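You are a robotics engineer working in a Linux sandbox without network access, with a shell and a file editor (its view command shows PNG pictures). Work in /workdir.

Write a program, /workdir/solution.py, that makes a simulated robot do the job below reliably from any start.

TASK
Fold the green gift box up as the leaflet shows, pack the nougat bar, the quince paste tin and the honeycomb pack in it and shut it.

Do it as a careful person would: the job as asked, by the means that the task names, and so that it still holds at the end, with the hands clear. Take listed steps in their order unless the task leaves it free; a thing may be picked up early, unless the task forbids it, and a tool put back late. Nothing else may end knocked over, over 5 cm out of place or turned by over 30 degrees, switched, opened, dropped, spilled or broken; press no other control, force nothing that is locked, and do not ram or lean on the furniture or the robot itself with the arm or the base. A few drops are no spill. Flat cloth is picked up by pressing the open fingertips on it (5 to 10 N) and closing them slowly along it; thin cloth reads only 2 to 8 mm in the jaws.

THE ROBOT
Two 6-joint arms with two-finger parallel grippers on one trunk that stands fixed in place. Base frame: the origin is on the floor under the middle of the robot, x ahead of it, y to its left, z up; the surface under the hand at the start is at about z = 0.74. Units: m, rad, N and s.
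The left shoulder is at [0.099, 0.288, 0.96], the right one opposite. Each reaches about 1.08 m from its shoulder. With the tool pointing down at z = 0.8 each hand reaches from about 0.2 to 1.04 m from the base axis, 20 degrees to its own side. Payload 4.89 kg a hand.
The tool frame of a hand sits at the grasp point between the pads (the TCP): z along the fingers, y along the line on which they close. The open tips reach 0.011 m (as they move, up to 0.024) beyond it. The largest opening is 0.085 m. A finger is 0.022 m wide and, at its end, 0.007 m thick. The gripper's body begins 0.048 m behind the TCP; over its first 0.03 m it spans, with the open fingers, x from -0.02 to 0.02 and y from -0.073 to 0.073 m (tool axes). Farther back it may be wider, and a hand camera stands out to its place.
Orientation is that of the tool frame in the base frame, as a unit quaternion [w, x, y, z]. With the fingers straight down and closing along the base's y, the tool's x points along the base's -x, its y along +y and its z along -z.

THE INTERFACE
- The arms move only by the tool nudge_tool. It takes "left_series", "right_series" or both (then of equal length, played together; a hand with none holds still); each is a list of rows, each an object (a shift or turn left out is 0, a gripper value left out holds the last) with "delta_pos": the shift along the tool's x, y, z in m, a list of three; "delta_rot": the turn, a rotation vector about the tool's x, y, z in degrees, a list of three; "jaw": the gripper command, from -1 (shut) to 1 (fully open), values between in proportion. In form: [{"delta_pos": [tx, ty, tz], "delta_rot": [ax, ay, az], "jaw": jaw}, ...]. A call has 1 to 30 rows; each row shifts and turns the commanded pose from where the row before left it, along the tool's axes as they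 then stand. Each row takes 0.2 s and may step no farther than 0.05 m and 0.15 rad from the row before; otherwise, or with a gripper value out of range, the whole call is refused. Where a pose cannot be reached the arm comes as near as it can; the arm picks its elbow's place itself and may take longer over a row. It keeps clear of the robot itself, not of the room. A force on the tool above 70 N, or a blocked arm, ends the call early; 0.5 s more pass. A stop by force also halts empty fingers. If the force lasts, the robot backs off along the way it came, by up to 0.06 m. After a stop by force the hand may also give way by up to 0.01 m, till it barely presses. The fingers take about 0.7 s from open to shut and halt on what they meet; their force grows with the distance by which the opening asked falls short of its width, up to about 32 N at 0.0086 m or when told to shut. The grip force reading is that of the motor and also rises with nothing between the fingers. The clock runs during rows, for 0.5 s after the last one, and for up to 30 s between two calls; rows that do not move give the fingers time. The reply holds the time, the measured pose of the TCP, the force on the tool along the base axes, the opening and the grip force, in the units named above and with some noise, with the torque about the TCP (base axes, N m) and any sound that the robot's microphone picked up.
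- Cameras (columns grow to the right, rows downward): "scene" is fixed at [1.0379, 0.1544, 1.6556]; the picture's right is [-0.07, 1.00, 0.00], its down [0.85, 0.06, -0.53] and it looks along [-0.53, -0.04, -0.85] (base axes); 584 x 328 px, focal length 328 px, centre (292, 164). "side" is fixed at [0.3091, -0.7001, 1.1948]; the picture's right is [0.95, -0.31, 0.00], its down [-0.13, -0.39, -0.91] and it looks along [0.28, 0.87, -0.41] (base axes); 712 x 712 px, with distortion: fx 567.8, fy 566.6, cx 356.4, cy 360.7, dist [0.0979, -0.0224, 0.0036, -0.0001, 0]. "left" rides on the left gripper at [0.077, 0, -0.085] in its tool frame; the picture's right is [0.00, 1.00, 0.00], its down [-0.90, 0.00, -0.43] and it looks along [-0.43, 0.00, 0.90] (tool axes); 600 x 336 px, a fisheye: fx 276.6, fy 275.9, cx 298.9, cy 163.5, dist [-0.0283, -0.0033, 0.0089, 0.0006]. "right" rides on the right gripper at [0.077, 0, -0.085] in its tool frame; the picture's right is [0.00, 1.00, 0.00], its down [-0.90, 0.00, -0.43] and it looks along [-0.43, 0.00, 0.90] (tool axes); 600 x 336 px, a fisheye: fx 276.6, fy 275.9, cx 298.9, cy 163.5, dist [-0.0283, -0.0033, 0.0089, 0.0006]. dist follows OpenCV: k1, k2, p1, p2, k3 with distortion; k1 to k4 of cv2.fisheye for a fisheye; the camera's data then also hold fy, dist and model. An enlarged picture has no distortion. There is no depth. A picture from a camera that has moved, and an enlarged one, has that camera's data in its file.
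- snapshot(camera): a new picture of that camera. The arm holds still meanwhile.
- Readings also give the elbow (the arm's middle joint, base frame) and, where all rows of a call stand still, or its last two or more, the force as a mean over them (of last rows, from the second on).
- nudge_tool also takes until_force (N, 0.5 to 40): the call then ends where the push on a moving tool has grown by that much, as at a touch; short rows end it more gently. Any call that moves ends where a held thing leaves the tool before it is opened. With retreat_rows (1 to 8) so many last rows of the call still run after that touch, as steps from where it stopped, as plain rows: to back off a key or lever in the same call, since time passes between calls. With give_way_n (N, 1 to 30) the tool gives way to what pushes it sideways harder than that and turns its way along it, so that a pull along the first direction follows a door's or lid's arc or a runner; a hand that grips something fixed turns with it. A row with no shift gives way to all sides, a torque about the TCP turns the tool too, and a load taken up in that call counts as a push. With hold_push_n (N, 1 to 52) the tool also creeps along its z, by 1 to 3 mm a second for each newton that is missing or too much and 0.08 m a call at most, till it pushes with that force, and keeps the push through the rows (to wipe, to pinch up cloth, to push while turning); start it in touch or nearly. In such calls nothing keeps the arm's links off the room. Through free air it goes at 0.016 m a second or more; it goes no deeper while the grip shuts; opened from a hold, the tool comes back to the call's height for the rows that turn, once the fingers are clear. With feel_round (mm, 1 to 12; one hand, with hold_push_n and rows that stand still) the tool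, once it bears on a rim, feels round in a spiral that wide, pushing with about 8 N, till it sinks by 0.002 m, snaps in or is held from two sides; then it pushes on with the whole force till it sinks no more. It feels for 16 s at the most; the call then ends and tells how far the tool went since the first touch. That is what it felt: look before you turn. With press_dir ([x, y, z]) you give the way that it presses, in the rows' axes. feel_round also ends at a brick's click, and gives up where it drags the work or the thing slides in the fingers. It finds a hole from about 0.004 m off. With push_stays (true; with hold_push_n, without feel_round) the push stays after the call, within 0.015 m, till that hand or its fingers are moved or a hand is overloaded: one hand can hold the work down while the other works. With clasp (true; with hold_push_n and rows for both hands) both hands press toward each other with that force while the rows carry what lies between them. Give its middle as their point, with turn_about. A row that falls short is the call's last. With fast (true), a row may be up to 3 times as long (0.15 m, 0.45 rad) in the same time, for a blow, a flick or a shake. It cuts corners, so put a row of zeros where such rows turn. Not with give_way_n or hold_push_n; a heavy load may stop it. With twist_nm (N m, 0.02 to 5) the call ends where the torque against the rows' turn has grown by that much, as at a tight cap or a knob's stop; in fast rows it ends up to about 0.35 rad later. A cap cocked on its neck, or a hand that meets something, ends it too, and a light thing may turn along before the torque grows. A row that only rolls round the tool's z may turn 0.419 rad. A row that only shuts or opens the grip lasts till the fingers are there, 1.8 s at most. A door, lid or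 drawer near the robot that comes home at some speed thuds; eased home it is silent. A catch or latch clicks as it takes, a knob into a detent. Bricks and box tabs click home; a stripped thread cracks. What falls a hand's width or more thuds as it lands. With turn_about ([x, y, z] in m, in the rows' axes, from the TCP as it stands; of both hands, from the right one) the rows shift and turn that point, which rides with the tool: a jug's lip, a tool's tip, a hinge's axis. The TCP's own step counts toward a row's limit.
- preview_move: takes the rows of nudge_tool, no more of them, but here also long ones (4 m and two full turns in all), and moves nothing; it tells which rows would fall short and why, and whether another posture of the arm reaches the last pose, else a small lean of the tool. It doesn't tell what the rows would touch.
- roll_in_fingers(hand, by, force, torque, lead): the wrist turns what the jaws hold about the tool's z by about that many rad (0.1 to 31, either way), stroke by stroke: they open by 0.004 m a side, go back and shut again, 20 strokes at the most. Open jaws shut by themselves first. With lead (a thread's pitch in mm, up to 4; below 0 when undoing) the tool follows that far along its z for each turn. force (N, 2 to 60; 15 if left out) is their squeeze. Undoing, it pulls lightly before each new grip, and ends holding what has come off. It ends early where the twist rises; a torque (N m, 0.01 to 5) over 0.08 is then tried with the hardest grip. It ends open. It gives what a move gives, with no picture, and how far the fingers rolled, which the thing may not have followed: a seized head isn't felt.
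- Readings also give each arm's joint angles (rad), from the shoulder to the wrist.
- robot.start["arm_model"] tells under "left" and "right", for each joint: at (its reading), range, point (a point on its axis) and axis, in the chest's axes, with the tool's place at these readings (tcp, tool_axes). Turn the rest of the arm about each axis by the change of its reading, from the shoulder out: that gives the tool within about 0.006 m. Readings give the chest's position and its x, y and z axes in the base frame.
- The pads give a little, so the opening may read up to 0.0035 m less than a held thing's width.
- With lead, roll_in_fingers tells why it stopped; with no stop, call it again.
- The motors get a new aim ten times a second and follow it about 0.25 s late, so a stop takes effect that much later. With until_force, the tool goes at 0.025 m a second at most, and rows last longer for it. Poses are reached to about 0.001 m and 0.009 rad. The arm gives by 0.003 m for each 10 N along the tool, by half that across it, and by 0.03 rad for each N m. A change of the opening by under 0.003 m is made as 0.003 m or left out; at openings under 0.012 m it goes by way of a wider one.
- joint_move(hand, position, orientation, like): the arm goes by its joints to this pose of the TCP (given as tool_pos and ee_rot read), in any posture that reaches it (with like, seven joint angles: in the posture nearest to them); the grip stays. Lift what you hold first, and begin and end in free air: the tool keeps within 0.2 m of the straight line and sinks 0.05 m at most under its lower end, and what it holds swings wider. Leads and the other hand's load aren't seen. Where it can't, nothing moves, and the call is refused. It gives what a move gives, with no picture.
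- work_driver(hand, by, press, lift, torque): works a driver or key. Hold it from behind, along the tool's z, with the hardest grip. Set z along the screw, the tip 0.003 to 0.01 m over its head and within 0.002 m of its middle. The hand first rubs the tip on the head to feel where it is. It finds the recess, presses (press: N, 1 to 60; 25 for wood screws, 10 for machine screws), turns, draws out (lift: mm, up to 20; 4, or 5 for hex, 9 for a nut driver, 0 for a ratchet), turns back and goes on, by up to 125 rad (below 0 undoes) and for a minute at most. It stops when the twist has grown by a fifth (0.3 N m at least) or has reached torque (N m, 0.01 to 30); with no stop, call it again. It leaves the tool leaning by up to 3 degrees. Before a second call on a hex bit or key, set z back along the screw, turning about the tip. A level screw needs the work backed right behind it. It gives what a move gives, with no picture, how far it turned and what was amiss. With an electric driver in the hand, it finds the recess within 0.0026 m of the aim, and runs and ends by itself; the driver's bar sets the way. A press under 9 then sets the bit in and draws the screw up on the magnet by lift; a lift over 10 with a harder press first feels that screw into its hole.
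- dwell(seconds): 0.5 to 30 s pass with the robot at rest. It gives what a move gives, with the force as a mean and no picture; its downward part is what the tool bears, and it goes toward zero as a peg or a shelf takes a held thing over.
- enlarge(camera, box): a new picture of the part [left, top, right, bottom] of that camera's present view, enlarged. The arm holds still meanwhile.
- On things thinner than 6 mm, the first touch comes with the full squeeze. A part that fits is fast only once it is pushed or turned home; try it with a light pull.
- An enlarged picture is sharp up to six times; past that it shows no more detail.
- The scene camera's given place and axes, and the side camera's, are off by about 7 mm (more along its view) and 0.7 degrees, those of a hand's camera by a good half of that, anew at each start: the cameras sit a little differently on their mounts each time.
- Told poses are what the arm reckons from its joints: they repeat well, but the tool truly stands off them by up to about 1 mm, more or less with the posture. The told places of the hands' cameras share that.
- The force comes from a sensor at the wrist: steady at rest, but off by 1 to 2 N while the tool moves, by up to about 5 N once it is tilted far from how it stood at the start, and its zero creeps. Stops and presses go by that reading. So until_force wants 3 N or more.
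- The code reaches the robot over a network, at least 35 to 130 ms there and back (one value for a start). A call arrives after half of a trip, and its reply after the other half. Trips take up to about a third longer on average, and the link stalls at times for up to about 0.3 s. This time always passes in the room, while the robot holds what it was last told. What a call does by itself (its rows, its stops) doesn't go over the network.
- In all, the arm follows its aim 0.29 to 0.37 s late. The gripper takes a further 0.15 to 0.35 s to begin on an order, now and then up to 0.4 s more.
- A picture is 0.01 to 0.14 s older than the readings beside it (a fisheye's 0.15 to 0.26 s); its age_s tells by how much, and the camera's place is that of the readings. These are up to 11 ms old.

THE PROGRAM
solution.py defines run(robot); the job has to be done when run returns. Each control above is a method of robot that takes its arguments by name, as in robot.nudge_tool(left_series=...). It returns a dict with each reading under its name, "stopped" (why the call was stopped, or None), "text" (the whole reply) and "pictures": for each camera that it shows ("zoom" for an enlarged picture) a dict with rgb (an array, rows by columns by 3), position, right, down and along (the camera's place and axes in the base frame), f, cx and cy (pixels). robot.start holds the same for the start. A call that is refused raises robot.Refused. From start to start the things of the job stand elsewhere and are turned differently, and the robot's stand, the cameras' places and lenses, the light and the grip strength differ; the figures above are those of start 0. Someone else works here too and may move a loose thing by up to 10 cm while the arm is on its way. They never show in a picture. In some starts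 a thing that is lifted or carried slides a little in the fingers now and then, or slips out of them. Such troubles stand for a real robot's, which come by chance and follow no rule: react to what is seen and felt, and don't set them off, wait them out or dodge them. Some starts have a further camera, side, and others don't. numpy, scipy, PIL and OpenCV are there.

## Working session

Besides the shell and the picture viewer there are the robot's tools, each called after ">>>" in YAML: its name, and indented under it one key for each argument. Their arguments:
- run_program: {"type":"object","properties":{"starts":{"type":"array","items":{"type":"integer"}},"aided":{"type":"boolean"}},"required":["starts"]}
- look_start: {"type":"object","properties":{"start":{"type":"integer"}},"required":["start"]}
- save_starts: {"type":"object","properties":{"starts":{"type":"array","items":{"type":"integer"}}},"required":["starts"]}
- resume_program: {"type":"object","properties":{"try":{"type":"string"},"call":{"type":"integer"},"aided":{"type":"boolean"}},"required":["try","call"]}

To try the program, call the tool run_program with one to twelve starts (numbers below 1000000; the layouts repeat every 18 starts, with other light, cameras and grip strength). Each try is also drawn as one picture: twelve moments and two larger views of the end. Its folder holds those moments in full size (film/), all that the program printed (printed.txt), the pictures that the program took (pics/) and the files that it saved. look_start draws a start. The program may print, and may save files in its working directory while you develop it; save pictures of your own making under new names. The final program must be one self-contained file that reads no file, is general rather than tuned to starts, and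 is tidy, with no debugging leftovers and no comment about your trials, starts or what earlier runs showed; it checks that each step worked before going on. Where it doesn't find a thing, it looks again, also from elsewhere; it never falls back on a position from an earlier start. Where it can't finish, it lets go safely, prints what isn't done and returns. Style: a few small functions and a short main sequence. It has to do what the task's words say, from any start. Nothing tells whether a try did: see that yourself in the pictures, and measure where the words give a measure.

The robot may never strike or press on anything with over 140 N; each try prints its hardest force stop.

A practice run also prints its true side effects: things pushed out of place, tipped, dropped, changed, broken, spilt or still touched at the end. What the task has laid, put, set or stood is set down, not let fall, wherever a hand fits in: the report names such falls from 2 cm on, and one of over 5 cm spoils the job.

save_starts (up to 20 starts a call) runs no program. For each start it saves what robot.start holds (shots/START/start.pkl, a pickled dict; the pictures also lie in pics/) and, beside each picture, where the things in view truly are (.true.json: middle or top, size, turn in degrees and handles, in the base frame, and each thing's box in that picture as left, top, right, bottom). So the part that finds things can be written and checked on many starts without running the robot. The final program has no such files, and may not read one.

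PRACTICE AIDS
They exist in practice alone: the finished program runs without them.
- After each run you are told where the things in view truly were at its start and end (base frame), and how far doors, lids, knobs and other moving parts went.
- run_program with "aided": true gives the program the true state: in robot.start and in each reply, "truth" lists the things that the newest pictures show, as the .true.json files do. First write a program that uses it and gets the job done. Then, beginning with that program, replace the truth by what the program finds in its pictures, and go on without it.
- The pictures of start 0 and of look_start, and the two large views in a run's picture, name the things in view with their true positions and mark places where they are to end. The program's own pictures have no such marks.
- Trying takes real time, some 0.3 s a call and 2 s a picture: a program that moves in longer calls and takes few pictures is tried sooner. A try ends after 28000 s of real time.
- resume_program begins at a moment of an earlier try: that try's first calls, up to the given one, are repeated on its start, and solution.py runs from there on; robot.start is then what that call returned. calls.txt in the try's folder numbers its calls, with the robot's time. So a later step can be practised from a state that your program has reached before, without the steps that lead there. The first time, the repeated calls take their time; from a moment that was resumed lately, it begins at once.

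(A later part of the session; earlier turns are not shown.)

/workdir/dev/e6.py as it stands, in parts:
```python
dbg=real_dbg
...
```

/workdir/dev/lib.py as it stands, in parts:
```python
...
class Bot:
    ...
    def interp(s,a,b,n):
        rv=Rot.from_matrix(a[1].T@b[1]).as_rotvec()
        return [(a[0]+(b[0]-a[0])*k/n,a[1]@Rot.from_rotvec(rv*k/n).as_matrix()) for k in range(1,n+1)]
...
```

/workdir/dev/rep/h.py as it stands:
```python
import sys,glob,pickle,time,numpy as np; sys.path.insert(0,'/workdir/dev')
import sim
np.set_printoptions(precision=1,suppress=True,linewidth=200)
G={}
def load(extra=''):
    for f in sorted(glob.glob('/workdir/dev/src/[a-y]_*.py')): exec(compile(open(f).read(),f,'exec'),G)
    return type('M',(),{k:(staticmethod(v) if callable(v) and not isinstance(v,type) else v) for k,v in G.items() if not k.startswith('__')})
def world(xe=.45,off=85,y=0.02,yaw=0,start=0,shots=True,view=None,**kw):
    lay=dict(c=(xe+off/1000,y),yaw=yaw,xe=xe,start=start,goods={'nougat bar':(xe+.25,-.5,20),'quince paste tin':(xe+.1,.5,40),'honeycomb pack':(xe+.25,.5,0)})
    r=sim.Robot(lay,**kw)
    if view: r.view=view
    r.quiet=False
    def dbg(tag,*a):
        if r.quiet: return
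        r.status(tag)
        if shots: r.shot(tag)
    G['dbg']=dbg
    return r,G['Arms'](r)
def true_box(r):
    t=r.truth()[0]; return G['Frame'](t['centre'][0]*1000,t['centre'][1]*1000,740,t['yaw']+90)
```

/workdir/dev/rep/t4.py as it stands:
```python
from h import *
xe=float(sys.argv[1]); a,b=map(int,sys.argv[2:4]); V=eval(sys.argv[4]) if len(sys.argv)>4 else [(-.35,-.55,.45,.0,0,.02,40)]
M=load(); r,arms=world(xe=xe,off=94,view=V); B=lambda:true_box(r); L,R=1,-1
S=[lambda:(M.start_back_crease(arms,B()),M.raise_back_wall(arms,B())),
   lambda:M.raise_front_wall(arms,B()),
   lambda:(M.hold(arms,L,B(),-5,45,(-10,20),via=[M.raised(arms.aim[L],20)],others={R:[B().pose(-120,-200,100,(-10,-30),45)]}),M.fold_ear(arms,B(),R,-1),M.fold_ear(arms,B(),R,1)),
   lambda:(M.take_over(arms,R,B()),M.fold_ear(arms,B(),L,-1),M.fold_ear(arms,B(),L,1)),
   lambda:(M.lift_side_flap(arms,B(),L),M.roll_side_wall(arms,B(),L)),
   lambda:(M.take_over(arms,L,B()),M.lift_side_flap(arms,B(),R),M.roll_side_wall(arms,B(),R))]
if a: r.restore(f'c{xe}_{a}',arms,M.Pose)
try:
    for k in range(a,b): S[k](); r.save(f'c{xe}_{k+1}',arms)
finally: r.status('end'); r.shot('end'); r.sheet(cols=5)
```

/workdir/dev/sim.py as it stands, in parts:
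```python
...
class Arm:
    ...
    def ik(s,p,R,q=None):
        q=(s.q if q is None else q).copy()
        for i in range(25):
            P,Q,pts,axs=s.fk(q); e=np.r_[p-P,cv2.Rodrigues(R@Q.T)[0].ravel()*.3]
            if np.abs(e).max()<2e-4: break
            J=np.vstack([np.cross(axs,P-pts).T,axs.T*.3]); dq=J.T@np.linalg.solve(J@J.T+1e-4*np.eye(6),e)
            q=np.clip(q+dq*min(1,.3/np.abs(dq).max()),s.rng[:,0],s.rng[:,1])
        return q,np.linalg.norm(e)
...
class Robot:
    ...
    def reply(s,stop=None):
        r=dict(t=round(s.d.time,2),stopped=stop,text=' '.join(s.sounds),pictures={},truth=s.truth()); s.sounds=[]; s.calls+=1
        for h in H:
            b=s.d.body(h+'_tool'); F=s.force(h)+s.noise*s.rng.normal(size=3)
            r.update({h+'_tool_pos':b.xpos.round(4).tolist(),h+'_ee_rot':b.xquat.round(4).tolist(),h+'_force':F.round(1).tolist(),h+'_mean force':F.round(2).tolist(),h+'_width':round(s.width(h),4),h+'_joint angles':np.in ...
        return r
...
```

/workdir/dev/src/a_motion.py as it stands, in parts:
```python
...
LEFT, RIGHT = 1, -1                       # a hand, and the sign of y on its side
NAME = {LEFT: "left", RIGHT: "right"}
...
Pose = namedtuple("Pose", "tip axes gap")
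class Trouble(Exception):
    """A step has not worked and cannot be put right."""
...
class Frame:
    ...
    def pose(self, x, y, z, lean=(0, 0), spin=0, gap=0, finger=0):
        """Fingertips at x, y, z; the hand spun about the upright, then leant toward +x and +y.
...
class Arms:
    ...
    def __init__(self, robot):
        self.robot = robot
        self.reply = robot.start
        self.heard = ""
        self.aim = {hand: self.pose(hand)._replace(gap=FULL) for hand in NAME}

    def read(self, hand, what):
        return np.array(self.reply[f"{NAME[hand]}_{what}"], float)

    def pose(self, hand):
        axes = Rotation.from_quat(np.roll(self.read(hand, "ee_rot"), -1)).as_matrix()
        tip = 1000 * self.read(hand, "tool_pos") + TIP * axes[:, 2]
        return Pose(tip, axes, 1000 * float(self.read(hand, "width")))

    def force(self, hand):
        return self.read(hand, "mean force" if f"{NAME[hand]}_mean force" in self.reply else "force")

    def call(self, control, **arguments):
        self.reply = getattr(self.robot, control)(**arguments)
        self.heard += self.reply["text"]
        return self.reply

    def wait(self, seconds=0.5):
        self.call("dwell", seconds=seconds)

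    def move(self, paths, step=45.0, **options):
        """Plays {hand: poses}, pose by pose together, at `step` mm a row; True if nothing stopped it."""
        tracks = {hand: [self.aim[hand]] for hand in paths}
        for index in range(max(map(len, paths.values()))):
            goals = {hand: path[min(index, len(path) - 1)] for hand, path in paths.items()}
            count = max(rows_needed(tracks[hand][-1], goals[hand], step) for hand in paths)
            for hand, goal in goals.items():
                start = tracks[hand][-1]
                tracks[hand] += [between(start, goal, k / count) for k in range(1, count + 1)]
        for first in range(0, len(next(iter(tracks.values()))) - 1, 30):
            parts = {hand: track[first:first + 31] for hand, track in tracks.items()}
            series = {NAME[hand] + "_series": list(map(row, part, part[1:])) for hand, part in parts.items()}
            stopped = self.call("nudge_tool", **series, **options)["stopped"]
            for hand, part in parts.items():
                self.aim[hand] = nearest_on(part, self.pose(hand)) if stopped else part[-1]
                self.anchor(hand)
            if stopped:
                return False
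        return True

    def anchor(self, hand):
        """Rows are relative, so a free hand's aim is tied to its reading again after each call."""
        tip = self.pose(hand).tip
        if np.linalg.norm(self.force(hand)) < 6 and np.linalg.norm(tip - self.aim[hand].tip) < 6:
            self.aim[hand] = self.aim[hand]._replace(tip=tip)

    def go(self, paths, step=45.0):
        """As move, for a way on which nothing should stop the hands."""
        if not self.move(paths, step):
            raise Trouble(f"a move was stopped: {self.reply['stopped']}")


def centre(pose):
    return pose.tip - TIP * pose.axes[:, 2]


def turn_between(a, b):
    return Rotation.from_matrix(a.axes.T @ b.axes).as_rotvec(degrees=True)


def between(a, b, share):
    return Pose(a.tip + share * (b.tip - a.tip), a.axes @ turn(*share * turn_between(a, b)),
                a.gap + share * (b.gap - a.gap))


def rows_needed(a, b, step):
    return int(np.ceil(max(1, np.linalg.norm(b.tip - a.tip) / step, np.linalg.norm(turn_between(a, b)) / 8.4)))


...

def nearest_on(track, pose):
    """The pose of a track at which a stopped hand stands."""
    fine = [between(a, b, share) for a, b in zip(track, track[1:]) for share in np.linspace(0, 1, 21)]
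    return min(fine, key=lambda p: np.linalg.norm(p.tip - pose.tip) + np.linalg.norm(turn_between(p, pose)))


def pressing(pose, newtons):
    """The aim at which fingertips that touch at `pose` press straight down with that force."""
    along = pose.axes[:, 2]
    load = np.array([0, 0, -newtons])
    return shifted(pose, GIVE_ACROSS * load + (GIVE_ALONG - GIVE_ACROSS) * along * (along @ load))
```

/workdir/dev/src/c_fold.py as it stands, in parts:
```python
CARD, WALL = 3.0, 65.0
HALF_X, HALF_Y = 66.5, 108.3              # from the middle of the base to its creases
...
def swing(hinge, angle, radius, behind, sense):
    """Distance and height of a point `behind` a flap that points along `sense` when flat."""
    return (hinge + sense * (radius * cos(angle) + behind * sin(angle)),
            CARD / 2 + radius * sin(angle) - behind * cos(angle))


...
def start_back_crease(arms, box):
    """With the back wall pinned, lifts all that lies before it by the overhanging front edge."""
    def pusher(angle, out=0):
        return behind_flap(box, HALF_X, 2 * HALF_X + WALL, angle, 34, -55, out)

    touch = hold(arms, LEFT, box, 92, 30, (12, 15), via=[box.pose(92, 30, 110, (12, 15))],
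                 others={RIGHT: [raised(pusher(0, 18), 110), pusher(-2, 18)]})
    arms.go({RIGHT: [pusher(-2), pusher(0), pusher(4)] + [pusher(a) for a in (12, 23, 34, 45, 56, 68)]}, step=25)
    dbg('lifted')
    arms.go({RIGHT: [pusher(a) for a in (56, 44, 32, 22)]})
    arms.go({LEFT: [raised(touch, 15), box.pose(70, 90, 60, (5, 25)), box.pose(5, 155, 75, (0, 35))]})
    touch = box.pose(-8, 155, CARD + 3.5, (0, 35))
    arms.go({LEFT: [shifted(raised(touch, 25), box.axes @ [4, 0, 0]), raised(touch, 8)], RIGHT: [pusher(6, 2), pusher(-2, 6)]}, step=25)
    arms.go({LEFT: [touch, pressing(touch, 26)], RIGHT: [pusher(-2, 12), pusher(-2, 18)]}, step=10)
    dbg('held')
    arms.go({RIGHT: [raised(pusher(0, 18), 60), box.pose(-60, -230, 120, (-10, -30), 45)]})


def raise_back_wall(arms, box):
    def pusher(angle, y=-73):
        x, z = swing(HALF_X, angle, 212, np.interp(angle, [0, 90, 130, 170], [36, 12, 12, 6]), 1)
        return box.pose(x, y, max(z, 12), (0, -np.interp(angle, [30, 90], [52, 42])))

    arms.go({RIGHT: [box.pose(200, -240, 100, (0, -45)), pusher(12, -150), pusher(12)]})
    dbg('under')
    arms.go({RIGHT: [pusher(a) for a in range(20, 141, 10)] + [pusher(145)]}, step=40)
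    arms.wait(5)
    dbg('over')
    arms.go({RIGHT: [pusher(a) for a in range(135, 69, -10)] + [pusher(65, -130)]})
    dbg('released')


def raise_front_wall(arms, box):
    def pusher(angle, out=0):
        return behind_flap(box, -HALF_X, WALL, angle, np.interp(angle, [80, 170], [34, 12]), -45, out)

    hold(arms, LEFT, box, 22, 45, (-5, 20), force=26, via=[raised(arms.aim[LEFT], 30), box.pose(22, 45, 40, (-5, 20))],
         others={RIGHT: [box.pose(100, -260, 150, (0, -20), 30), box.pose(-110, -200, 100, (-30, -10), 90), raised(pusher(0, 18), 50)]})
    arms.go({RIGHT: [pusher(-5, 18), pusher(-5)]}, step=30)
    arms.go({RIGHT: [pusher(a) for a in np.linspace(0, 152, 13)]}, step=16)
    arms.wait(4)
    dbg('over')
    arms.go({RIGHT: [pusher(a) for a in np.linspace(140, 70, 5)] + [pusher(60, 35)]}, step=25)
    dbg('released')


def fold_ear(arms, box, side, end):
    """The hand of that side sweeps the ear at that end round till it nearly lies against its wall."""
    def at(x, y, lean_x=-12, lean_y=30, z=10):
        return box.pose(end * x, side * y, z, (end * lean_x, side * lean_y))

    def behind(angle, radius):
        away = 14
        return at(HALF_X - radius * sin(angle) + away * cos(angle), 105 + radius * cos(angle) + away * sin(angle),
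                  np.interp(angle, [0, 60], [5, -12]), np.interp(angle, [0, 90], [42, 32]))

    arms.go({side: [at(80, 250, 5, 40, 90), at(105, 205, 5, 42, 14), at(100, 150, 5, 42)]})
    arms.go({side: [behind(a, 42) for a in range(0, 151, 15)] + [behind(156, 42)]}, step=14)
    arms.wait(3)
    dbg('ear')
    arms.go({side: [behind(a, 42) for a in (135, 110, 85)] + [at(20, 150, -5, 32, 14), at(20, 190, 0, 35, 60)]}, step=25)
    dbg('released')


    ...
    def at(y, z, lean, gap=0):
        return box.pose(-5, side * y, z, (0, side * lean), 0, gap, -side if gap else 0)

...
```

```bash
cd /workdir; head -8 runs/009_start0/printed.txt | cut -c1-200; head -16 runs/009_start11/printed.txt | cut -c1-200; cat runs/009_start0/calls.txt | sed -n '28,46p' | cut -c1-250; tail -14 runs/009_start11/calls.txt | cut -c1-200; ls runs/009_start11/ runs/009_start11/pics runs/009_start11/film
```

```text
[0s] start |  | [0.45, 0.082, 0.741] 6.0 0 L [0. 0. 0.] R [0. 0. 0.]
[9s] lifted | BW=67 FW=5 LOW=1 ROW=1 | [0.492, 0.086, 0.803] 6.0 67 L [-3.8  3.  21.9] R [ 1.6 -1.5 -1.9]
[15s] held | BW=24 FW=1 | [0.451, 0.081, 0.741] 6.0 0 L [-5.   4.4 23.8] R [ 3.5 -0.9 -1.4]
[21s] under | BW=24 FW=1 | [0.451, 0.081, 0.741] 6.0 0 L [-4.1  3.  23. ] R [-1.   2.4 -1. ]
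[30s] over | FW=1 LBE=-3 LFE=1 lid=12 TF=1 | [0.451, 0.081, 0.742] 6.0 0 L [-4.7  3.7 23.2] R [-0.7  2.5  0. ]
[32s] released | BW=75 FW=1 LBE=-1 LFE=1 lid=1 TF=1 | [0.451, 0.081, 0.741] 6.0 0 L [-4.6  3.7 22.8] R [-2.2  2.7 -1.5]
[47s] over | BW=74 FW=144 LBE=-1 LFE=-20 lid=1 RBE=-1 RFE=-20 | [0.453, 0.079, 0.741] 7.0 0 L [-1.5  2.6 24. ] R [-5.4  0.7  7.7]
[49s] released | BW=74 FW=82 LBE=-1 LFE=-7 lid=1 RFE=-7 | [0.453, 0.079, 0.741] 7.0 0 L [-1.6  2.9 24.3] R [ 3.3 -1.3 -1.4]
[0s] start |  | [0.626, -0.046, 0.741] -3.0 0 L [0. 0. 0.] R [0. 0. 0.]
[9s] lifted | BW=66 FW=5 | [0.667, -0.049, 0.803] -3.0 67 L [-2.7  3.5 19. ] R [-1.6  1.3  0. ]
[15s] held | BW=24 FW=1 | [0.626, -0.047, 0.741] -3.0 0 L [-2.5  3.  16.7] R [0.1 1.6 0.6]
[22s] under | BW=24 FW=1 | [0.626, -0.047, 0.741] -3.0 0 L [-3.6  3.  16.3] R [-2.1 -0.6 -0.1]
[31s] over | FW=1 LBE=-3 LFE=1 lid=12 TF=1 | [0.626, -0.048, 0.742] -3.0 0 L [-2.6  3.6 16.2] R [-1.1 -0.1  0.9]
[33s] released | BW=76 FW=1 LBE=-1 LFE=1 lid=1 TF=1 | [0.626, -0.048, 0.741] -3.0 0 L [-2.3  3.4 16.4] R [-1.4  0.  -0.1]
[49s] over | BW=74 FW=143 LBE=-1 LFE=-19 lid=1 RFE=-19 | [0.629, -0.049, 0.741] -2.0 0 L [ 0.1  0.9 18.8] R [-8.   0.6  8.3]
[52s] released | BW=74 FW=82 LBE=-1 LFE=-6 lid=1 RFE=-6 | [0.629, -0.049, 0.741] -2.0 0 L [-0.6  1.2 19.7] R [-0.3  1.3  0.2]
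[66s] ear | BW=74 FW=78 LBE=-1 LFE=-6 lid=1 RBE=-1 RFE=152 | [0.629, -0.05, 0.741] -1.0 0 L [-3.7  4.4 21.1] R [-0.3 -1.  -0.1]
[69s] released | BW=74 FW=78 LBE=-1 LFE=-6 lid=1 RBE=-1 RFE=87 | [0.629, -0.05, 0.741] -1.0 0 L [-4.2  2.2 20.1] R [-1.3  0.5 -0.6]
[78s] ear | BW=71 FW=78 LBE=-1 LFE=-6 RBE=150 RFE=87 | [0.629, -0.05, 0.741] -1.0 0 L [-4.   2.2 19.9] R [-1.9 -0.  -0.3]
[81s] released | BW=71 FW=78 LBE=-1 LFE=-6 RBE=85 RFE=87 | [0.629, -0.05, 0.741] -1.0 0 L [-4.1  2.2 20.4] R [-1.3 -0.5 -0.3]
[98s] ear | BW=71 FW=78 LBE=-1 LFE=150 RBE=85 RFE=87 | [0.629, -0.05, 0.741] -1.0 0 L [ 0.9 -0.3  1.8] R [-4.9 -1.4 20.1]
[100s] released | BW=71 FW=78 LBE=-1 LFE=86 RBE=85 RFE=87 | [0.629, -0.05, 0.741] -1.0 0 L [ 0.1 -0.1  1.3] R [-4.9 -1.6 20. ]
[109s] ear | BW=71 FW=78 LBE=148 LFE=86 RBE=85 RFE=87 | [0.629, -0.05, 0.741] -1.0 0 L [-0.5  0.3  1.1] R [-4.7 -1.2 20. ]
[112s] released | BW=71 FW=78 LBE=84 LFE=86 RBE=85 RFE=87 | [0.629, -0.05, 0.741] -1.0 0 L [ 0.  -0.6  1.1] R [-4.6 -1.1 20. ]
28 76.4 s nudge_tool
29 78.5 s nudge_tool
30 80.7 s nudge_tool
31 81.8 s nudge_tool
32 83.3 s nudge_tool
33 86.6 s nudge_tool
34 90.1 s dwell
35 92.4 s nudge_tool
36 94.7 s nudge_tool
37 98.0 s nudge_tool
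38 101.5 s dwell
39 103.9 s nudge_tool
40 106.0 s nudge_tool
41 108.3 s nudge_tool
42 109.4 s nudge_tool
43 109.4 s enlarge
44 109.5 s enlarge
45 112.9 s nudge_tool
42 119.1 s nudge_tool
43 119.3 s enlarge
44 119.5 s enlarge
45 122.8 s nudge_tool
46 124.8 s nudge_tool
47 127.1 s nudge_tool
48 129.0 s nudge_tool
49 132.4 s nudge_tool
50 135.3 s nudge_tool
51 137.1 s nudge_tool
52 138.6 s nudge_tool
53 140.2 s nudge_tool
54 142.4 s nudge_tool
55 143.7 s nudge_tool
runs/009_start11/:
calls.txt
film
film.png
pics
printed.txt
solution.py

runs/009_start11/film:
00_0s.png
01_14s.png
02_31s.png
03_44s.png
04_59s.png
05_75s.png
06_81s.png
07_94s.png
08_106s.png
09_119s.png
10_135s.png
11_144s.png

runs/009_start11/pics:
000_left.json
000_left.png
000_right.json
000_right.png
000_scene.json
000_scene.png
000_side.json
000_side.png
060_zoom.json
060_zoom.png
061_zoom.json
061_zoom.png
```

View /workdir/runs/009_start11/film.png

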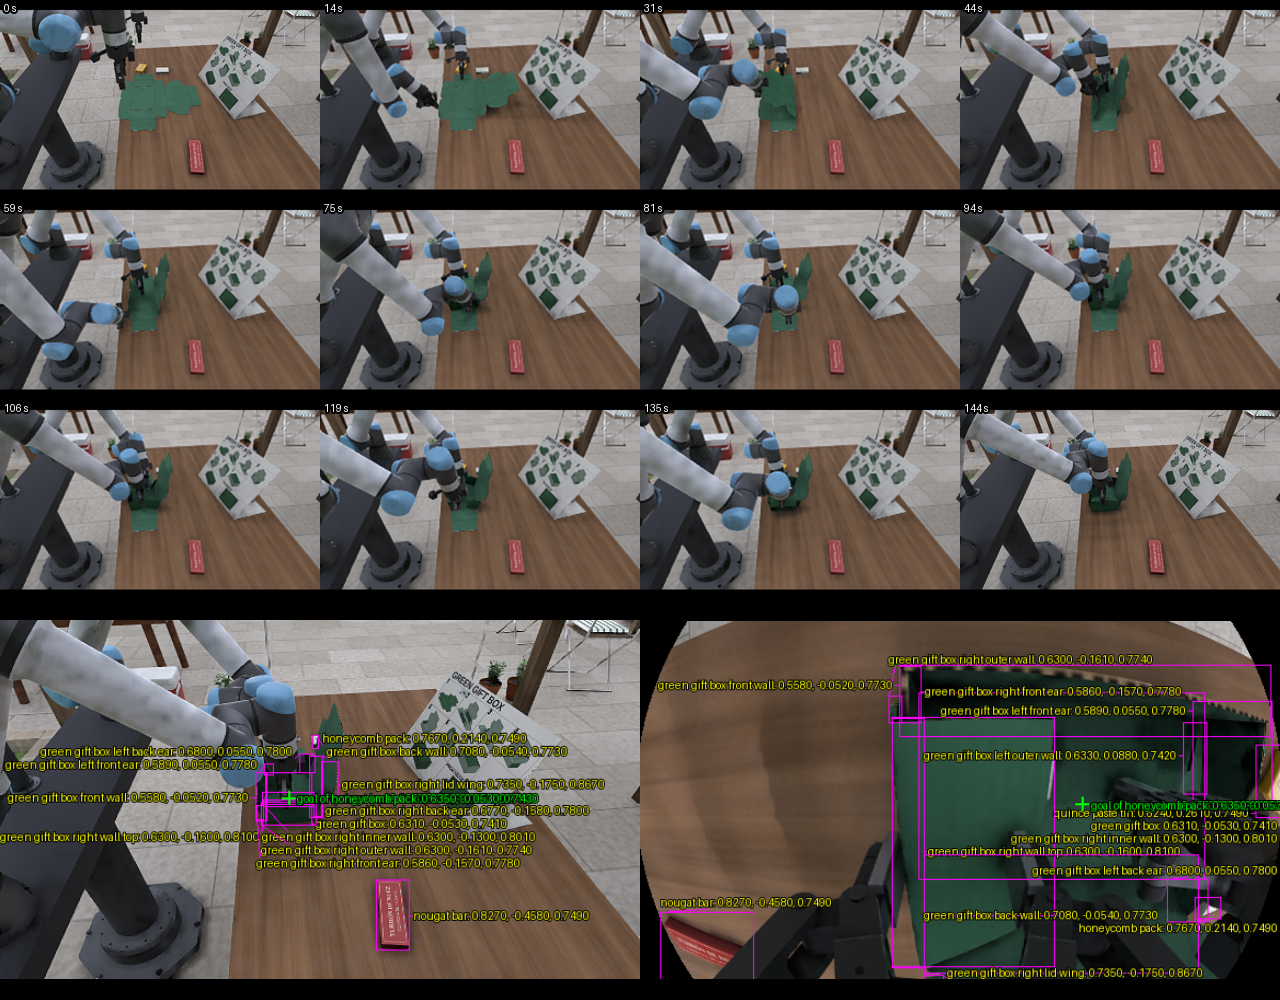

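View /workdir/runs/009_start0/film.png

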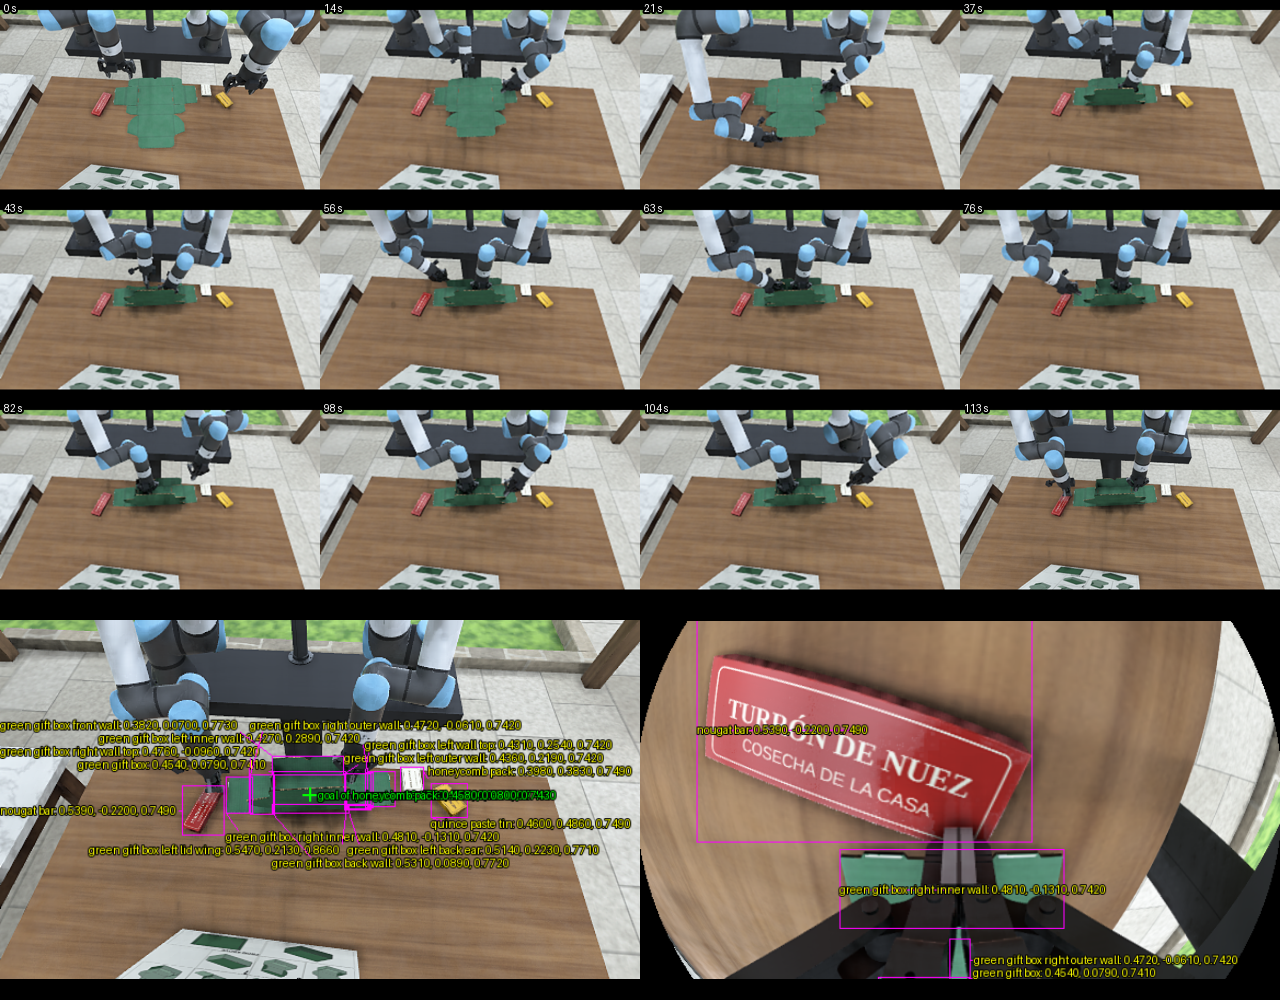

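```bash
cd /workdir; for d in runs/008_start*; do if grep -q "cmd 170" $d/printed.txt; then echo $d; grep -A12 "cmd 125" $d/printed.txt | cut -c1-170; fi; done; python3 - <<'E'
import sys; sys.path.insert(0,'/workdir/dev/rep')
from h import *
M=load(); r,arms=world(xe=.35,off=100,y=.079,yaw=7); b=true_box(r); A=r.arm['left']; print(A.rng)
for p in [b.pose(-15,190,120,(-8,8)),b.pose(-15,210,120,(-8,15)),b.pose(-80,250,90,(-5,40)),b.pose(-105,205,14,(-5,42)),b.pose(-100,150,10,(-5,42))]:
    q,e=A.ik(M.centre(p)/1000,p.axes); A.q=q; print(q.round(2).tolist(),e)
E
```

```text
runs/008_start15
[47s] cmd 125 Fn -0.28 | FW=1 | [0.588, -0.01, 0.741] -5.0 0 L [ 0.7  2.5 15.1] R [0.  0.3 0.4]
[49s] cmd 50.0 | FW=1 | [0.588, -0.01, 0.741] -5.0 0 L [ 1.1  2.7 14.7] R [0.8 0.9 0.6]
[52s] cmd 140 Fn -0.29 | FW=1 | [0.588, -0.01, 0.741] -5.0 0 L [ 0.7  2.5 15.1] R [0.  0.2 0.4]
[54s] cmd 56.0 | FW=1 | [0.588, -0.01, 0.741] -5.0 0 L [ 0.9  2.3 14.7] R [0.6 1.  0. ]
[57s] cmd 155 Fn -0.48 | FW=1 | [0.588, -0.01, 0.741] -5.0 0 L [ 0.6  2.3 15.1] R [0.4 0.2 0.7]
[59s] cmd 62.0 | FW=1 | [0.588, -0.01, 0.741] -5.0 0 L [ 1.   2.3 14.5] R [0.5 0.8 0.3]
[62s] cmd 170 Fn -0.45 | FW=1 | [0.588, -0.01, 0.741] -5.0 0 L [ 0.7  2.4 15.1] R [0.1 0.2 0.5]
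[65s] cmd 68.0 | FW=1 | [0.588, -0.01, 0.741] -5.0 0 L [ 1.   2.  14.9] R [0.8 0.8 0.4]
[68s] end | FW=1 | [0.588, -0.01, 0.741] -5.0 0 L [ 0.7  2.4 15.1] R [0.7 0.8 0.5]
runs/008_start33
[48s] cmd 125 Fn -2.20 | FW=116 | [0.573, -0.01, 0.741] -3.0 0 L [ 0.1 -0.7 17.8] R [-1.6  1.6  1.4]
[50s] cmd 50.0 | FW=62 | [0.573, -0.01, 0.741] -3.0 0 L [ 0.  -0.8 17.8] R [3.8 0.3 0.2]
[53s] cmd 140 Fn -2.90 | FW=132 | [0.573, -0.01, 0.741] -3.0 0 L [ 0.2 -0.8 17.8] R [-1.2  2.4  2.6]
[55s] cmd 56.0 | FW=71 | [0.573, -0.01, 0.741] -3.0 0 L [ 0.1 -0.6 18. ] R [ 3.9  0.1 -0.1]
[58s] cmd 155 Fn -13.03 | FW=144 LFE=-21 RFE=-21 | [0.573, -0.01, 0.741] -3.0 0 L [ 0.6 -0.8 17.5] R [-5.6  1.8 11.7]
[61s] cmd 62.0 | FW=79 LFE=-6 RFE=-6 | [0.573, -0.01, 0.741] -3.0 0 L [-0.2 -0.4 18.3] R [3.7 0.3 0. ]
[64s] cmd 170 Fn -18.35 | FW=160 LFE=-72 RFE=-72 | [0.574, -0.01, 0.741] -3.0 0 L [ 0.9 -0.6 17.3] R [-5.5  1.3 17.6]
[67s] cmd 68.0 | FW=88 LFE=-35 RFE=-35 | [0.574, -0.01, 0.741] -3.0 0 L [ 0.3 -0.4 17.7] R [3.8 0.3 0.2]
[70s] end | FW=88 LFE=-35 RFE=-35 | [0.574, -0.01, 0.741] -3.0 0 L [ 0.1 -0.3 18. ] R [3.7 0.4 0.3]
[[-3.   3. ]
 [-1.7  2. ]
 [ 0.   2.9]
 [-1.2  4.8]
 [-3.   3. ]
 [-3.1  3.1]]
[-0.04, -0.17, 2.52, 2.49, 1.44, 0.09] 1.0514212296402513e-06
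[-0.21, -0.24, 2.57, 2.45, 1.3, -0.08] 9.376537174126946e-05
[-0.84, -0.38, 2.75, 1.92, 1.0, -0.84] 0.00010512528596364416
[-0.76, 0.1, 2.86, 2.61, 0.95, -0.78] 0.05201694384960877
[-0.48, 0.37, 2.86, 3.09, 0.86, -0.44] 0.04494228142038273
```

View /workdir/runs/009_start11/pics/060_zoom.png

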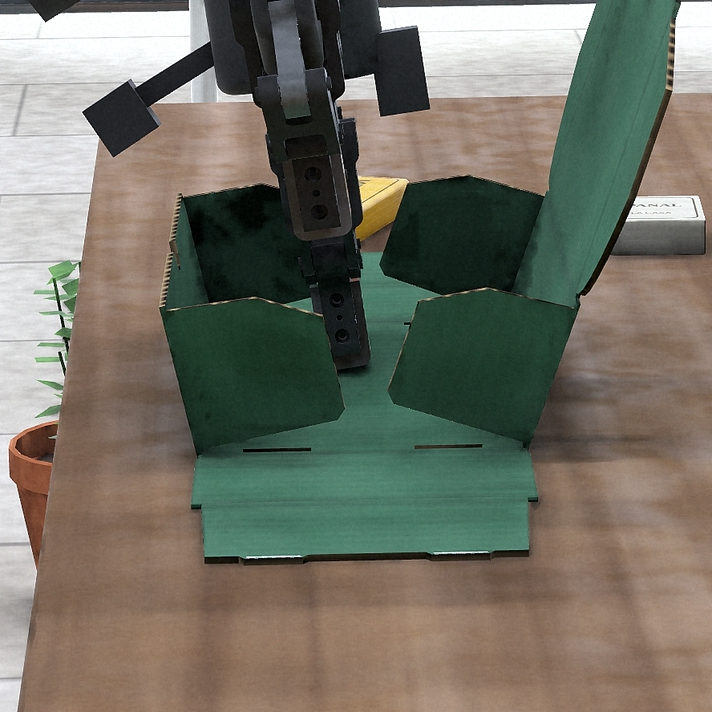

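```bash
cd /workdir; python3 - <<'E'
p='dev/src/a_motion.py'; s=open(p).read()
old=s[s.index("    def move(self"):s.index("def centre(pose)")]
new='''    def move(self, paths, step=45.0, **options):
        """Plays {hand: poses}, pose by pose together, at `step` mm a row; gives what stopped it, if anything."""
        tracks = {hand: [self.aim[hand]] for hand in paths}
        for index in range(max(map(len, paths.values()))):
            goals = {hand: path[min(index, len(path) - 1)] for hand, path in paths.items()}
            count = max(rows_needed(tracks[hand][-1], goals[hand], step) for hand in paths)
            for hand, goal in goals.items():
                start = tracks[hand][-1]
                tracks[hand] += [between(start, goal, k / count) for k in range(1, count + 1)]
        while len(next(iter(tracks.values()))) > 1:
            series = {NAME[hand] + "_series": list(map(row, track[:30], track[1:31])) for hand, track in tracks.items()}
            stopped = self.call("nudge_tool", **series, **options)["stopped"]
            done = int(re.search(r"row (\\d+)", stopped)[1]) if stopped and "row " in stopped else 30
            for hand, track in tracks.items():
                self.settle(hand, track[:done + 1][-1], stopped)
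            if stopped:
                self.left_over = {hand: track[done:] or track[-1:] for hand, track in tracks.items()}
                return stopped
            if len(next(iter(tracks.values()))) > 31:
                return self.move({hand: track[31:] for hand, track in tracks.items()}, 48, **options)
            return None

    def settle(self, hand, aim, stopped):
        """Rows are relative, so the aim of a free or stopped hand is tied to its reading again."""
        now = self.pose(hand)
        if stopped or np.linalg.norm(self.force(hand)) < 6:
            if not stopped and np.linalg.norm(now.tip - aim.tip) > 5: dbg('OFF ' + NAME[hand] + str(now.tip - aim.tip) + self.reply['text'][:300])
            off = stopped or np.linalg.norm(turn_between(aim, now)) > 2
            aim = Pose(now.tip, now.axes if off else aim.axes, aim.gap)
        self.aim[hand] = aim

    def go(self, paths, step=45.0):
        """As move, for a way on which nothing should stop the hands; card may slide through the fingers."""
        stopped = self.move(paths, step)
        for _ in range(4):
            if stopped and "left the tool" in stopped:
                dbg('SLID')
                stopped = self.move(self.left_over, step)
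        if stopped:
            raise Trouble(f"a move was stopped: {stopped}")


'''
s=s.replace(old,new)
s=s.replace('''        while len(next(iter(tracks.values()))) > 1:
            series = {NAME[hand] + "_series": list(map(row, track[:30], track[1:31])) for hand, track in tracks.items()}
            stopped = self.call("nudge_tool", **series, **options)["stopped"]
            done = int(re.search(r"row (\\d+)", stopped)[1]) if stopped and "row " in stopped else 30
            for hand, track in tracks.items():
                self.settle(hand, track[:done + 1][-1], stopped)
            if stopped:
                self.left_over = {hand: track[done:] or track[-1:] for hand, track in tracks.items()}
                return stopped
            if len(next(iter(tracks.values()))) > 31:
                return self.move({hand: track[31:] for hand, track in tracks.items()}, 48, **options)
            return None
''','''        series = {NAME[hand] + "_series": list(map(row, track[:30], track[1:31])) for hand, track in tracks.items()}
        stopped = self.call("nudge_tool", **series, **options)["stopped"]
        done = int(re.search(r"row (\\d+)", stopped)[1]) if stopped and "row " in stopped else 30
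        for hand, track in tracks.items():
            self.settle(hand, track[:done + 1][-1], stopped)
        self.left_over = {hand: track[done + 1:] or track[-1:] for hand, track in tracks.items()}
        if stopped or len(track) <= 31:
            return stopped
        return self.move(self.left_over, 48, **options)
''')
s=s[:s.index("def nearest_on")]+s[s.index("def pressing"):]
s=s.replace('''        self.heard = ""
''','''        self.heard = ""
        self.left_over = {}
''')
open(p,'w').write(s)
p='dev/src/c_fold.py'; s=open(p).read()
old=s[s.index("def raise_back_wall"):s.index("def raise_front_wall")]
new='''def raise_back_wall(arms, box):
    def lever(angle, y=-73):
        x, z = swing(HALF_X, angle, 212, np.interp(angle, [0, 90, 130, 170], [36, 12, 12, 6]), 1)
        return box.pose(x, y, max(z, 12), (0, -np.interp(angle, [30, 90, 130], [52, 42, 25])))

    def on_wall(angle, radius, behind=9):
        x, z = swing(HALF_X, angle, radius, behind, 1)
        return box.pose(x, -45, z, (15, -12))

    arms.go({RIGHT: [box.pose(200, -240, 100, (0, -45)), lever(12, -150), lever(12)]})
    dbg('under')
    arms.go({RIGHT: [lever(a) for a in range(20, 131, 10)] + [on_wall(132, 130), on_wall(132, 54)]}, step=40)
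    dbg('on wall')
    arms.go({RIGHT: [on_wall(a, 54, 6) for a in (140, 148, 156, 162)]}, step=8)
    arms.wait(4)
    dbg('over')
    arms.go({RIGHT: [on_wall(a, r) for a, r in ((150, 54), (135, 60), (130, 120))] + [lever(a) for a in range(125, 74, -10)] + [lever(70, -130)]}, step=35)
    dbg('released')


'''
s=s.replace(old,new)
s=s.replace("box.pose(5, 155, 75, (0, 35))","box.pose(-5, 155, 75, (0, 35))").replace("box.pose(-8, 155, CARD + 3.5","box.pose(-18, 155, CARD + 3.5")
s=s.replace("np.linspace(0, 152, 13)","np.linspace(0, 164, 14)").replace("np.linspace(140, 70, 5)] + [pusher(60, 35)]","np.linspace(150, 75, 5)] + [pusher(65, 35)]")
s=s.replace("[at(80, 250, 5, 40, 90), at(105, 205, 5, 42, 14), at(100, 150, 5, 42)]","[at(80, 240, 0, 35, 90), at(118, 200, 0, 38, 14), at(115, 150, 2, 40)]")
open(p,'w').write(s)
E
sed -i "s/(M.hold(arms,L,B(),-5,45,(-10,20)/(M.hold(arms,L,B(),-5,25,(-8,8)/" dev/rep/t4.py
cd dev/rep; python3 t4.py .35 0 5 | cut -c1-220
```

```text
[8s] lifted | FW=3 BW=67 | box [0.4854, 0.0198, 0.8032] 0.2 67.1
     touch: L_pad~BW 28.5, R_bracket~FW 4.0
[13s] held | BW=25 LWT=1 | box [0.4436, 0.0195, 0.7415] 0.2 0.0
     touch: R_bracket~FW 1.0, L_pad~BW 28.2, L_pad~LOW 27.3
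[19s] under | BW=26 LWT=1 | box [0.4437, 0.0177, 0.7415] 0.4 0.0
     touch: L_pad~LOW 28.6
[23s] on wall | BW=130 lid=1 LWT=1 | box [0.443, 0.0177, 0.7415] 0.2 0.0
     touch: L_pad~LOW 28.3, R_knuckle~TF 0.7, R_coupler~TF 2.6, R_bracket~TF 1.4, R_pad~TF 1.8, R_pad~lid 5.0, R_pad~BW 3.9
[28s] over | BW=155 lid=1 LBE=-75 LWT=1 RBE=-75 | box [0.4391, 0.0174, 0.7415] -1.1 0.0
     touch: R_pad~BW 35.8, L_pad~LOW 27.7
[33s] released | BW=90 lid=1 LWT=1 | box [0.4375, 0.0183, 0.7415] -1.9 0.0
     touch: R_pad~BW 8.9, L_pad~LOW 29.0, R_pad~lid 4.0, R_pad~TF 0.4
[46s] over | FW=146 BW=85 LFE=-12 RFE=-12 | box [0.4428, 0.0151, 0.7414] -1.2 0.0
     touch: L_pad~LOW 20.0, L_back~lid 0.6, L_pad~box 29.9, R_bracket~FW 5.8, R_pad~FW 39.2
[48s] released | FW=87 BW=84 | box [0.4428, 0.0151, 0.7415] -1.1 0.0
     touch: L_pad~box 29.1, R_pad~FW 31.4
[61s] ear | FW=83 BW=83 RFE=153 | box [0.4429, 0.013, 0.7415] -1.1 0.0
     touch: L_pad~box 26.2, R_link~RFE 1.6, R_pad~RFE 2.7
[63s] released | FW=82 BW=83 RFE=90 | box [0.4431, 0.0127, 0.7415] -1.1 0.0
     touch: L_pad~box 25.2, R_pad~RFE 1.5
[71s] ear | FW=77 BW=92 RFE=100 RBE=119 | box [0.45, 0.0242, 0.7415] 8.5 0.0
     touch: L_pad~box 28.5, R_link~RBE 1.8, R_pad~RBE 4.3, R_back~RLW 14.1, R_link~RFE 6.1
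[73s] released | FW=74 BW=89 RFE=74 RBE=67 RLW=1 | box [0.4466, 0.0215, 0.7415] 4.8 0.0
     touch: L_pad~box 27.6, R_link~RFE 17.4, R_pad~RBE 1.1
[87s] ear | FW=83 BW=86 LFE=152 RFE=76 RBE=65 RLW=1 | box [0.4465, 0.0213, 0.7415] 4.8 0.0
     touch: R_pad~box 26.1, L_link~LFE 4.3, L_knuckle~LFE 1.4, L_pad~LFE 5.6
     WARN {'reach left': (np.float64(0.006), [0.317, 0.176, 0.768], [-0.2, 0.44, 2.86, 3.26, 0.87, -0.13])}
[89s] released | FW=82 BW=86 LFE=89 RFE=76 RBE=65 RLW=1 | box [0.4467, 0.0214, 0.7415] 4.8 0.0
     touch: R_pad~box 25.2, L_pad~LFE 1.5
[97s] ear | FW=81 BW=81 LFE=88 LBE=152 RFE=77 RBE=64 RLW=1 | box [0.4467, 0.0213, 0.7415] 4.7 0.0
     touch: R_pad~box 25.1, L_link~LBE 1.8, L_pad~LBE 2.4, L_back~LLW 0.8
[99s] released | FW=81 BW=81 LFE=88 LBE=89 RFE=77 RBE=64 RLW=1 | box [0.4466, 0.0213, 0.7415] 4.7 0.0
     touch: R_pad~box 25.0, L_pad~LBE 1.4
[104s] bite | FW=81 BW=81 LFE=87 LBE=88 RFE=78 RBE=64 RLW=1 | box [0.4466, 0.0198, 0.7415] 4.7 0.0
     touch: R_pad~box 25.8, L_pad~LIW 15.4
[106s] lifted | FW=81 BW=81 LFE=87 LBE=88 LWT=9 LIW=51 RFE=78 RBE=64 RLW=1 | box [0.4467, 0.019, 0.7415] 4.7 0.0
     touch: R_pad~box 24.8, L_pad~LIW 15.1
[110s] rest | FW=80 BW=81 LFE=86 LBE=87 LIW=23 RFE=78 RBE=64 RLW=1 | box [0.4467, 0.0191, 0.7415] 4.7 0.0
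     touch: R_pad~box 25.0
[113s] upright | FW=80 BW=81 LFE=86 LBE=87 LOW=69 LWT=6 LIW=37 RFE=79 RBE=63 RLW=1 | box [0.4467, 0.0182, 0.7415] 4.7 0.0
     touch: R_pad~box 26.6, L_bracket~LIW 15.5, L_pad~LIW 2.2
[114s] bent | FW=80 BW=81 LFE=90 LBE=90 LOW=90 LWT=7 LIW=41 RFE=79 RBE=63 RLW=1 | box [0.4466, 0.0185, 0.7415] 4.6 0.0
     touch: R_pad~box 25.1, L_pad~LIW 1.8
[116s] open | FW=80 BW=81 LFE=90 LBE=90 LOW=90 LWT=7 LIW=42 RFE=79 RBE=63 RLW=1 | box [0.4466, 0.0186, 0.7415] 4.6 0.0
     touch: R_pad~box 26.8, L_pad~LIW 2.4
[117s] level | FW=80 BW=81 LFE=89 LBE=90 LOW=89 LWT=10 LIW=82 RFE=79 RBE=63 RLW=1 | box [0.4467, 0.0188, 0.7414] 4.6 0.0
     touch: R_pad~box 25.4, L_pad~LIW 3.2, L_pad~LOW 2.2
[118s] down | FW=80 BW=81 LFE=90 LBE=90 LOW=90 LWT=14 LIW=135 RFE=79 RBE=63 RLW=1 | box [0.4467, 0.0189, 0.7414] 4.6 0.0
     touch: R_pad~box 25.4, L_pad~LIW 7.7, L_pad~LOW 6.4
[119s] shut | FW=81 BW=82 LFE=90 LBE=90 LOW=90 LWT=55 LIW=125 RFE=79 RBE=63 RLW=1 | box [0.4467, 0.0187, 0.7415] 4.6 0.0
     touch: R_pad~box 25.5, L_pad~LOW 31.3, L_pad~LIW 31.0
[120s] pressed 3 gap 8.9 | FW=81 BW=82 LFE=90 LBE=90 LOW=90 LWT=55 LIW=125 RFE=79 RBE=63 RLW=1 | box [0.4467, 0.0187, 0.7414] 4.6 0.0
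     touch: R_pad~box 25.1, L_pad~LOW 31.5, L_pad~LIW 30.6
[121s] pressed 6 gap 9.0 | FW=81 BW=82 LFE=90 LBE=90 LOW=90 LWT=55 LIW=124 RFE=79 RBE=63 RLW=1 | box [0.4467, 0.0186, 0.7414] 4.6 0.0
     touch: R_pad~box 25.9, L_pad~LOW 30.6, L_pad~LIW 31.0
[122s] pressed 9 gap 9.0 | FW=82 BW=82 LFE=90 LBE=90 LOW=90 LWT=56 LIW=124 RFE=79 RBE=63 RLW=1 | box [0.4467, 0.0186, 0.7414] 4.6 0.0
     touch: R_pad~box 26.3, L_pad~LOW 32.5, L_pad~LIW 30.5
[122s] pressed 12 gap 9.0 | FW=82 BW=82 LFE=90 LBE=90 LOW=90 LWT=57 LIW=123 RFE=79 RBE=63 RLW=1 | box [0.4467, 0.0186, 0.7414] 4.6 0.0
     touch: R_pad~box 26.5, L_pad~LOW 32.9, L_pad~LIW 30.3
[124s] released | FW=82 BW=82 LFE=88 LBE=88 LOW=52 LWT=30 LIW=76 RFE=79 RBE=63 RLW=1 | box [0.4467, 0.0186, 0.7415] 4.6 0.0
     touch: R_pad~box 25.2, L_pad~LOW 28.3, L_pad~LIW 28.9
[124s] end | FW=82 BW=82 LFE=88 LBE=88 LOW=52 LWT=30 LIW=76 RFE=79 RBE=63 RLW=1 | box [0.4467, 0.0186, 0.7415] 4.6 0.0
```

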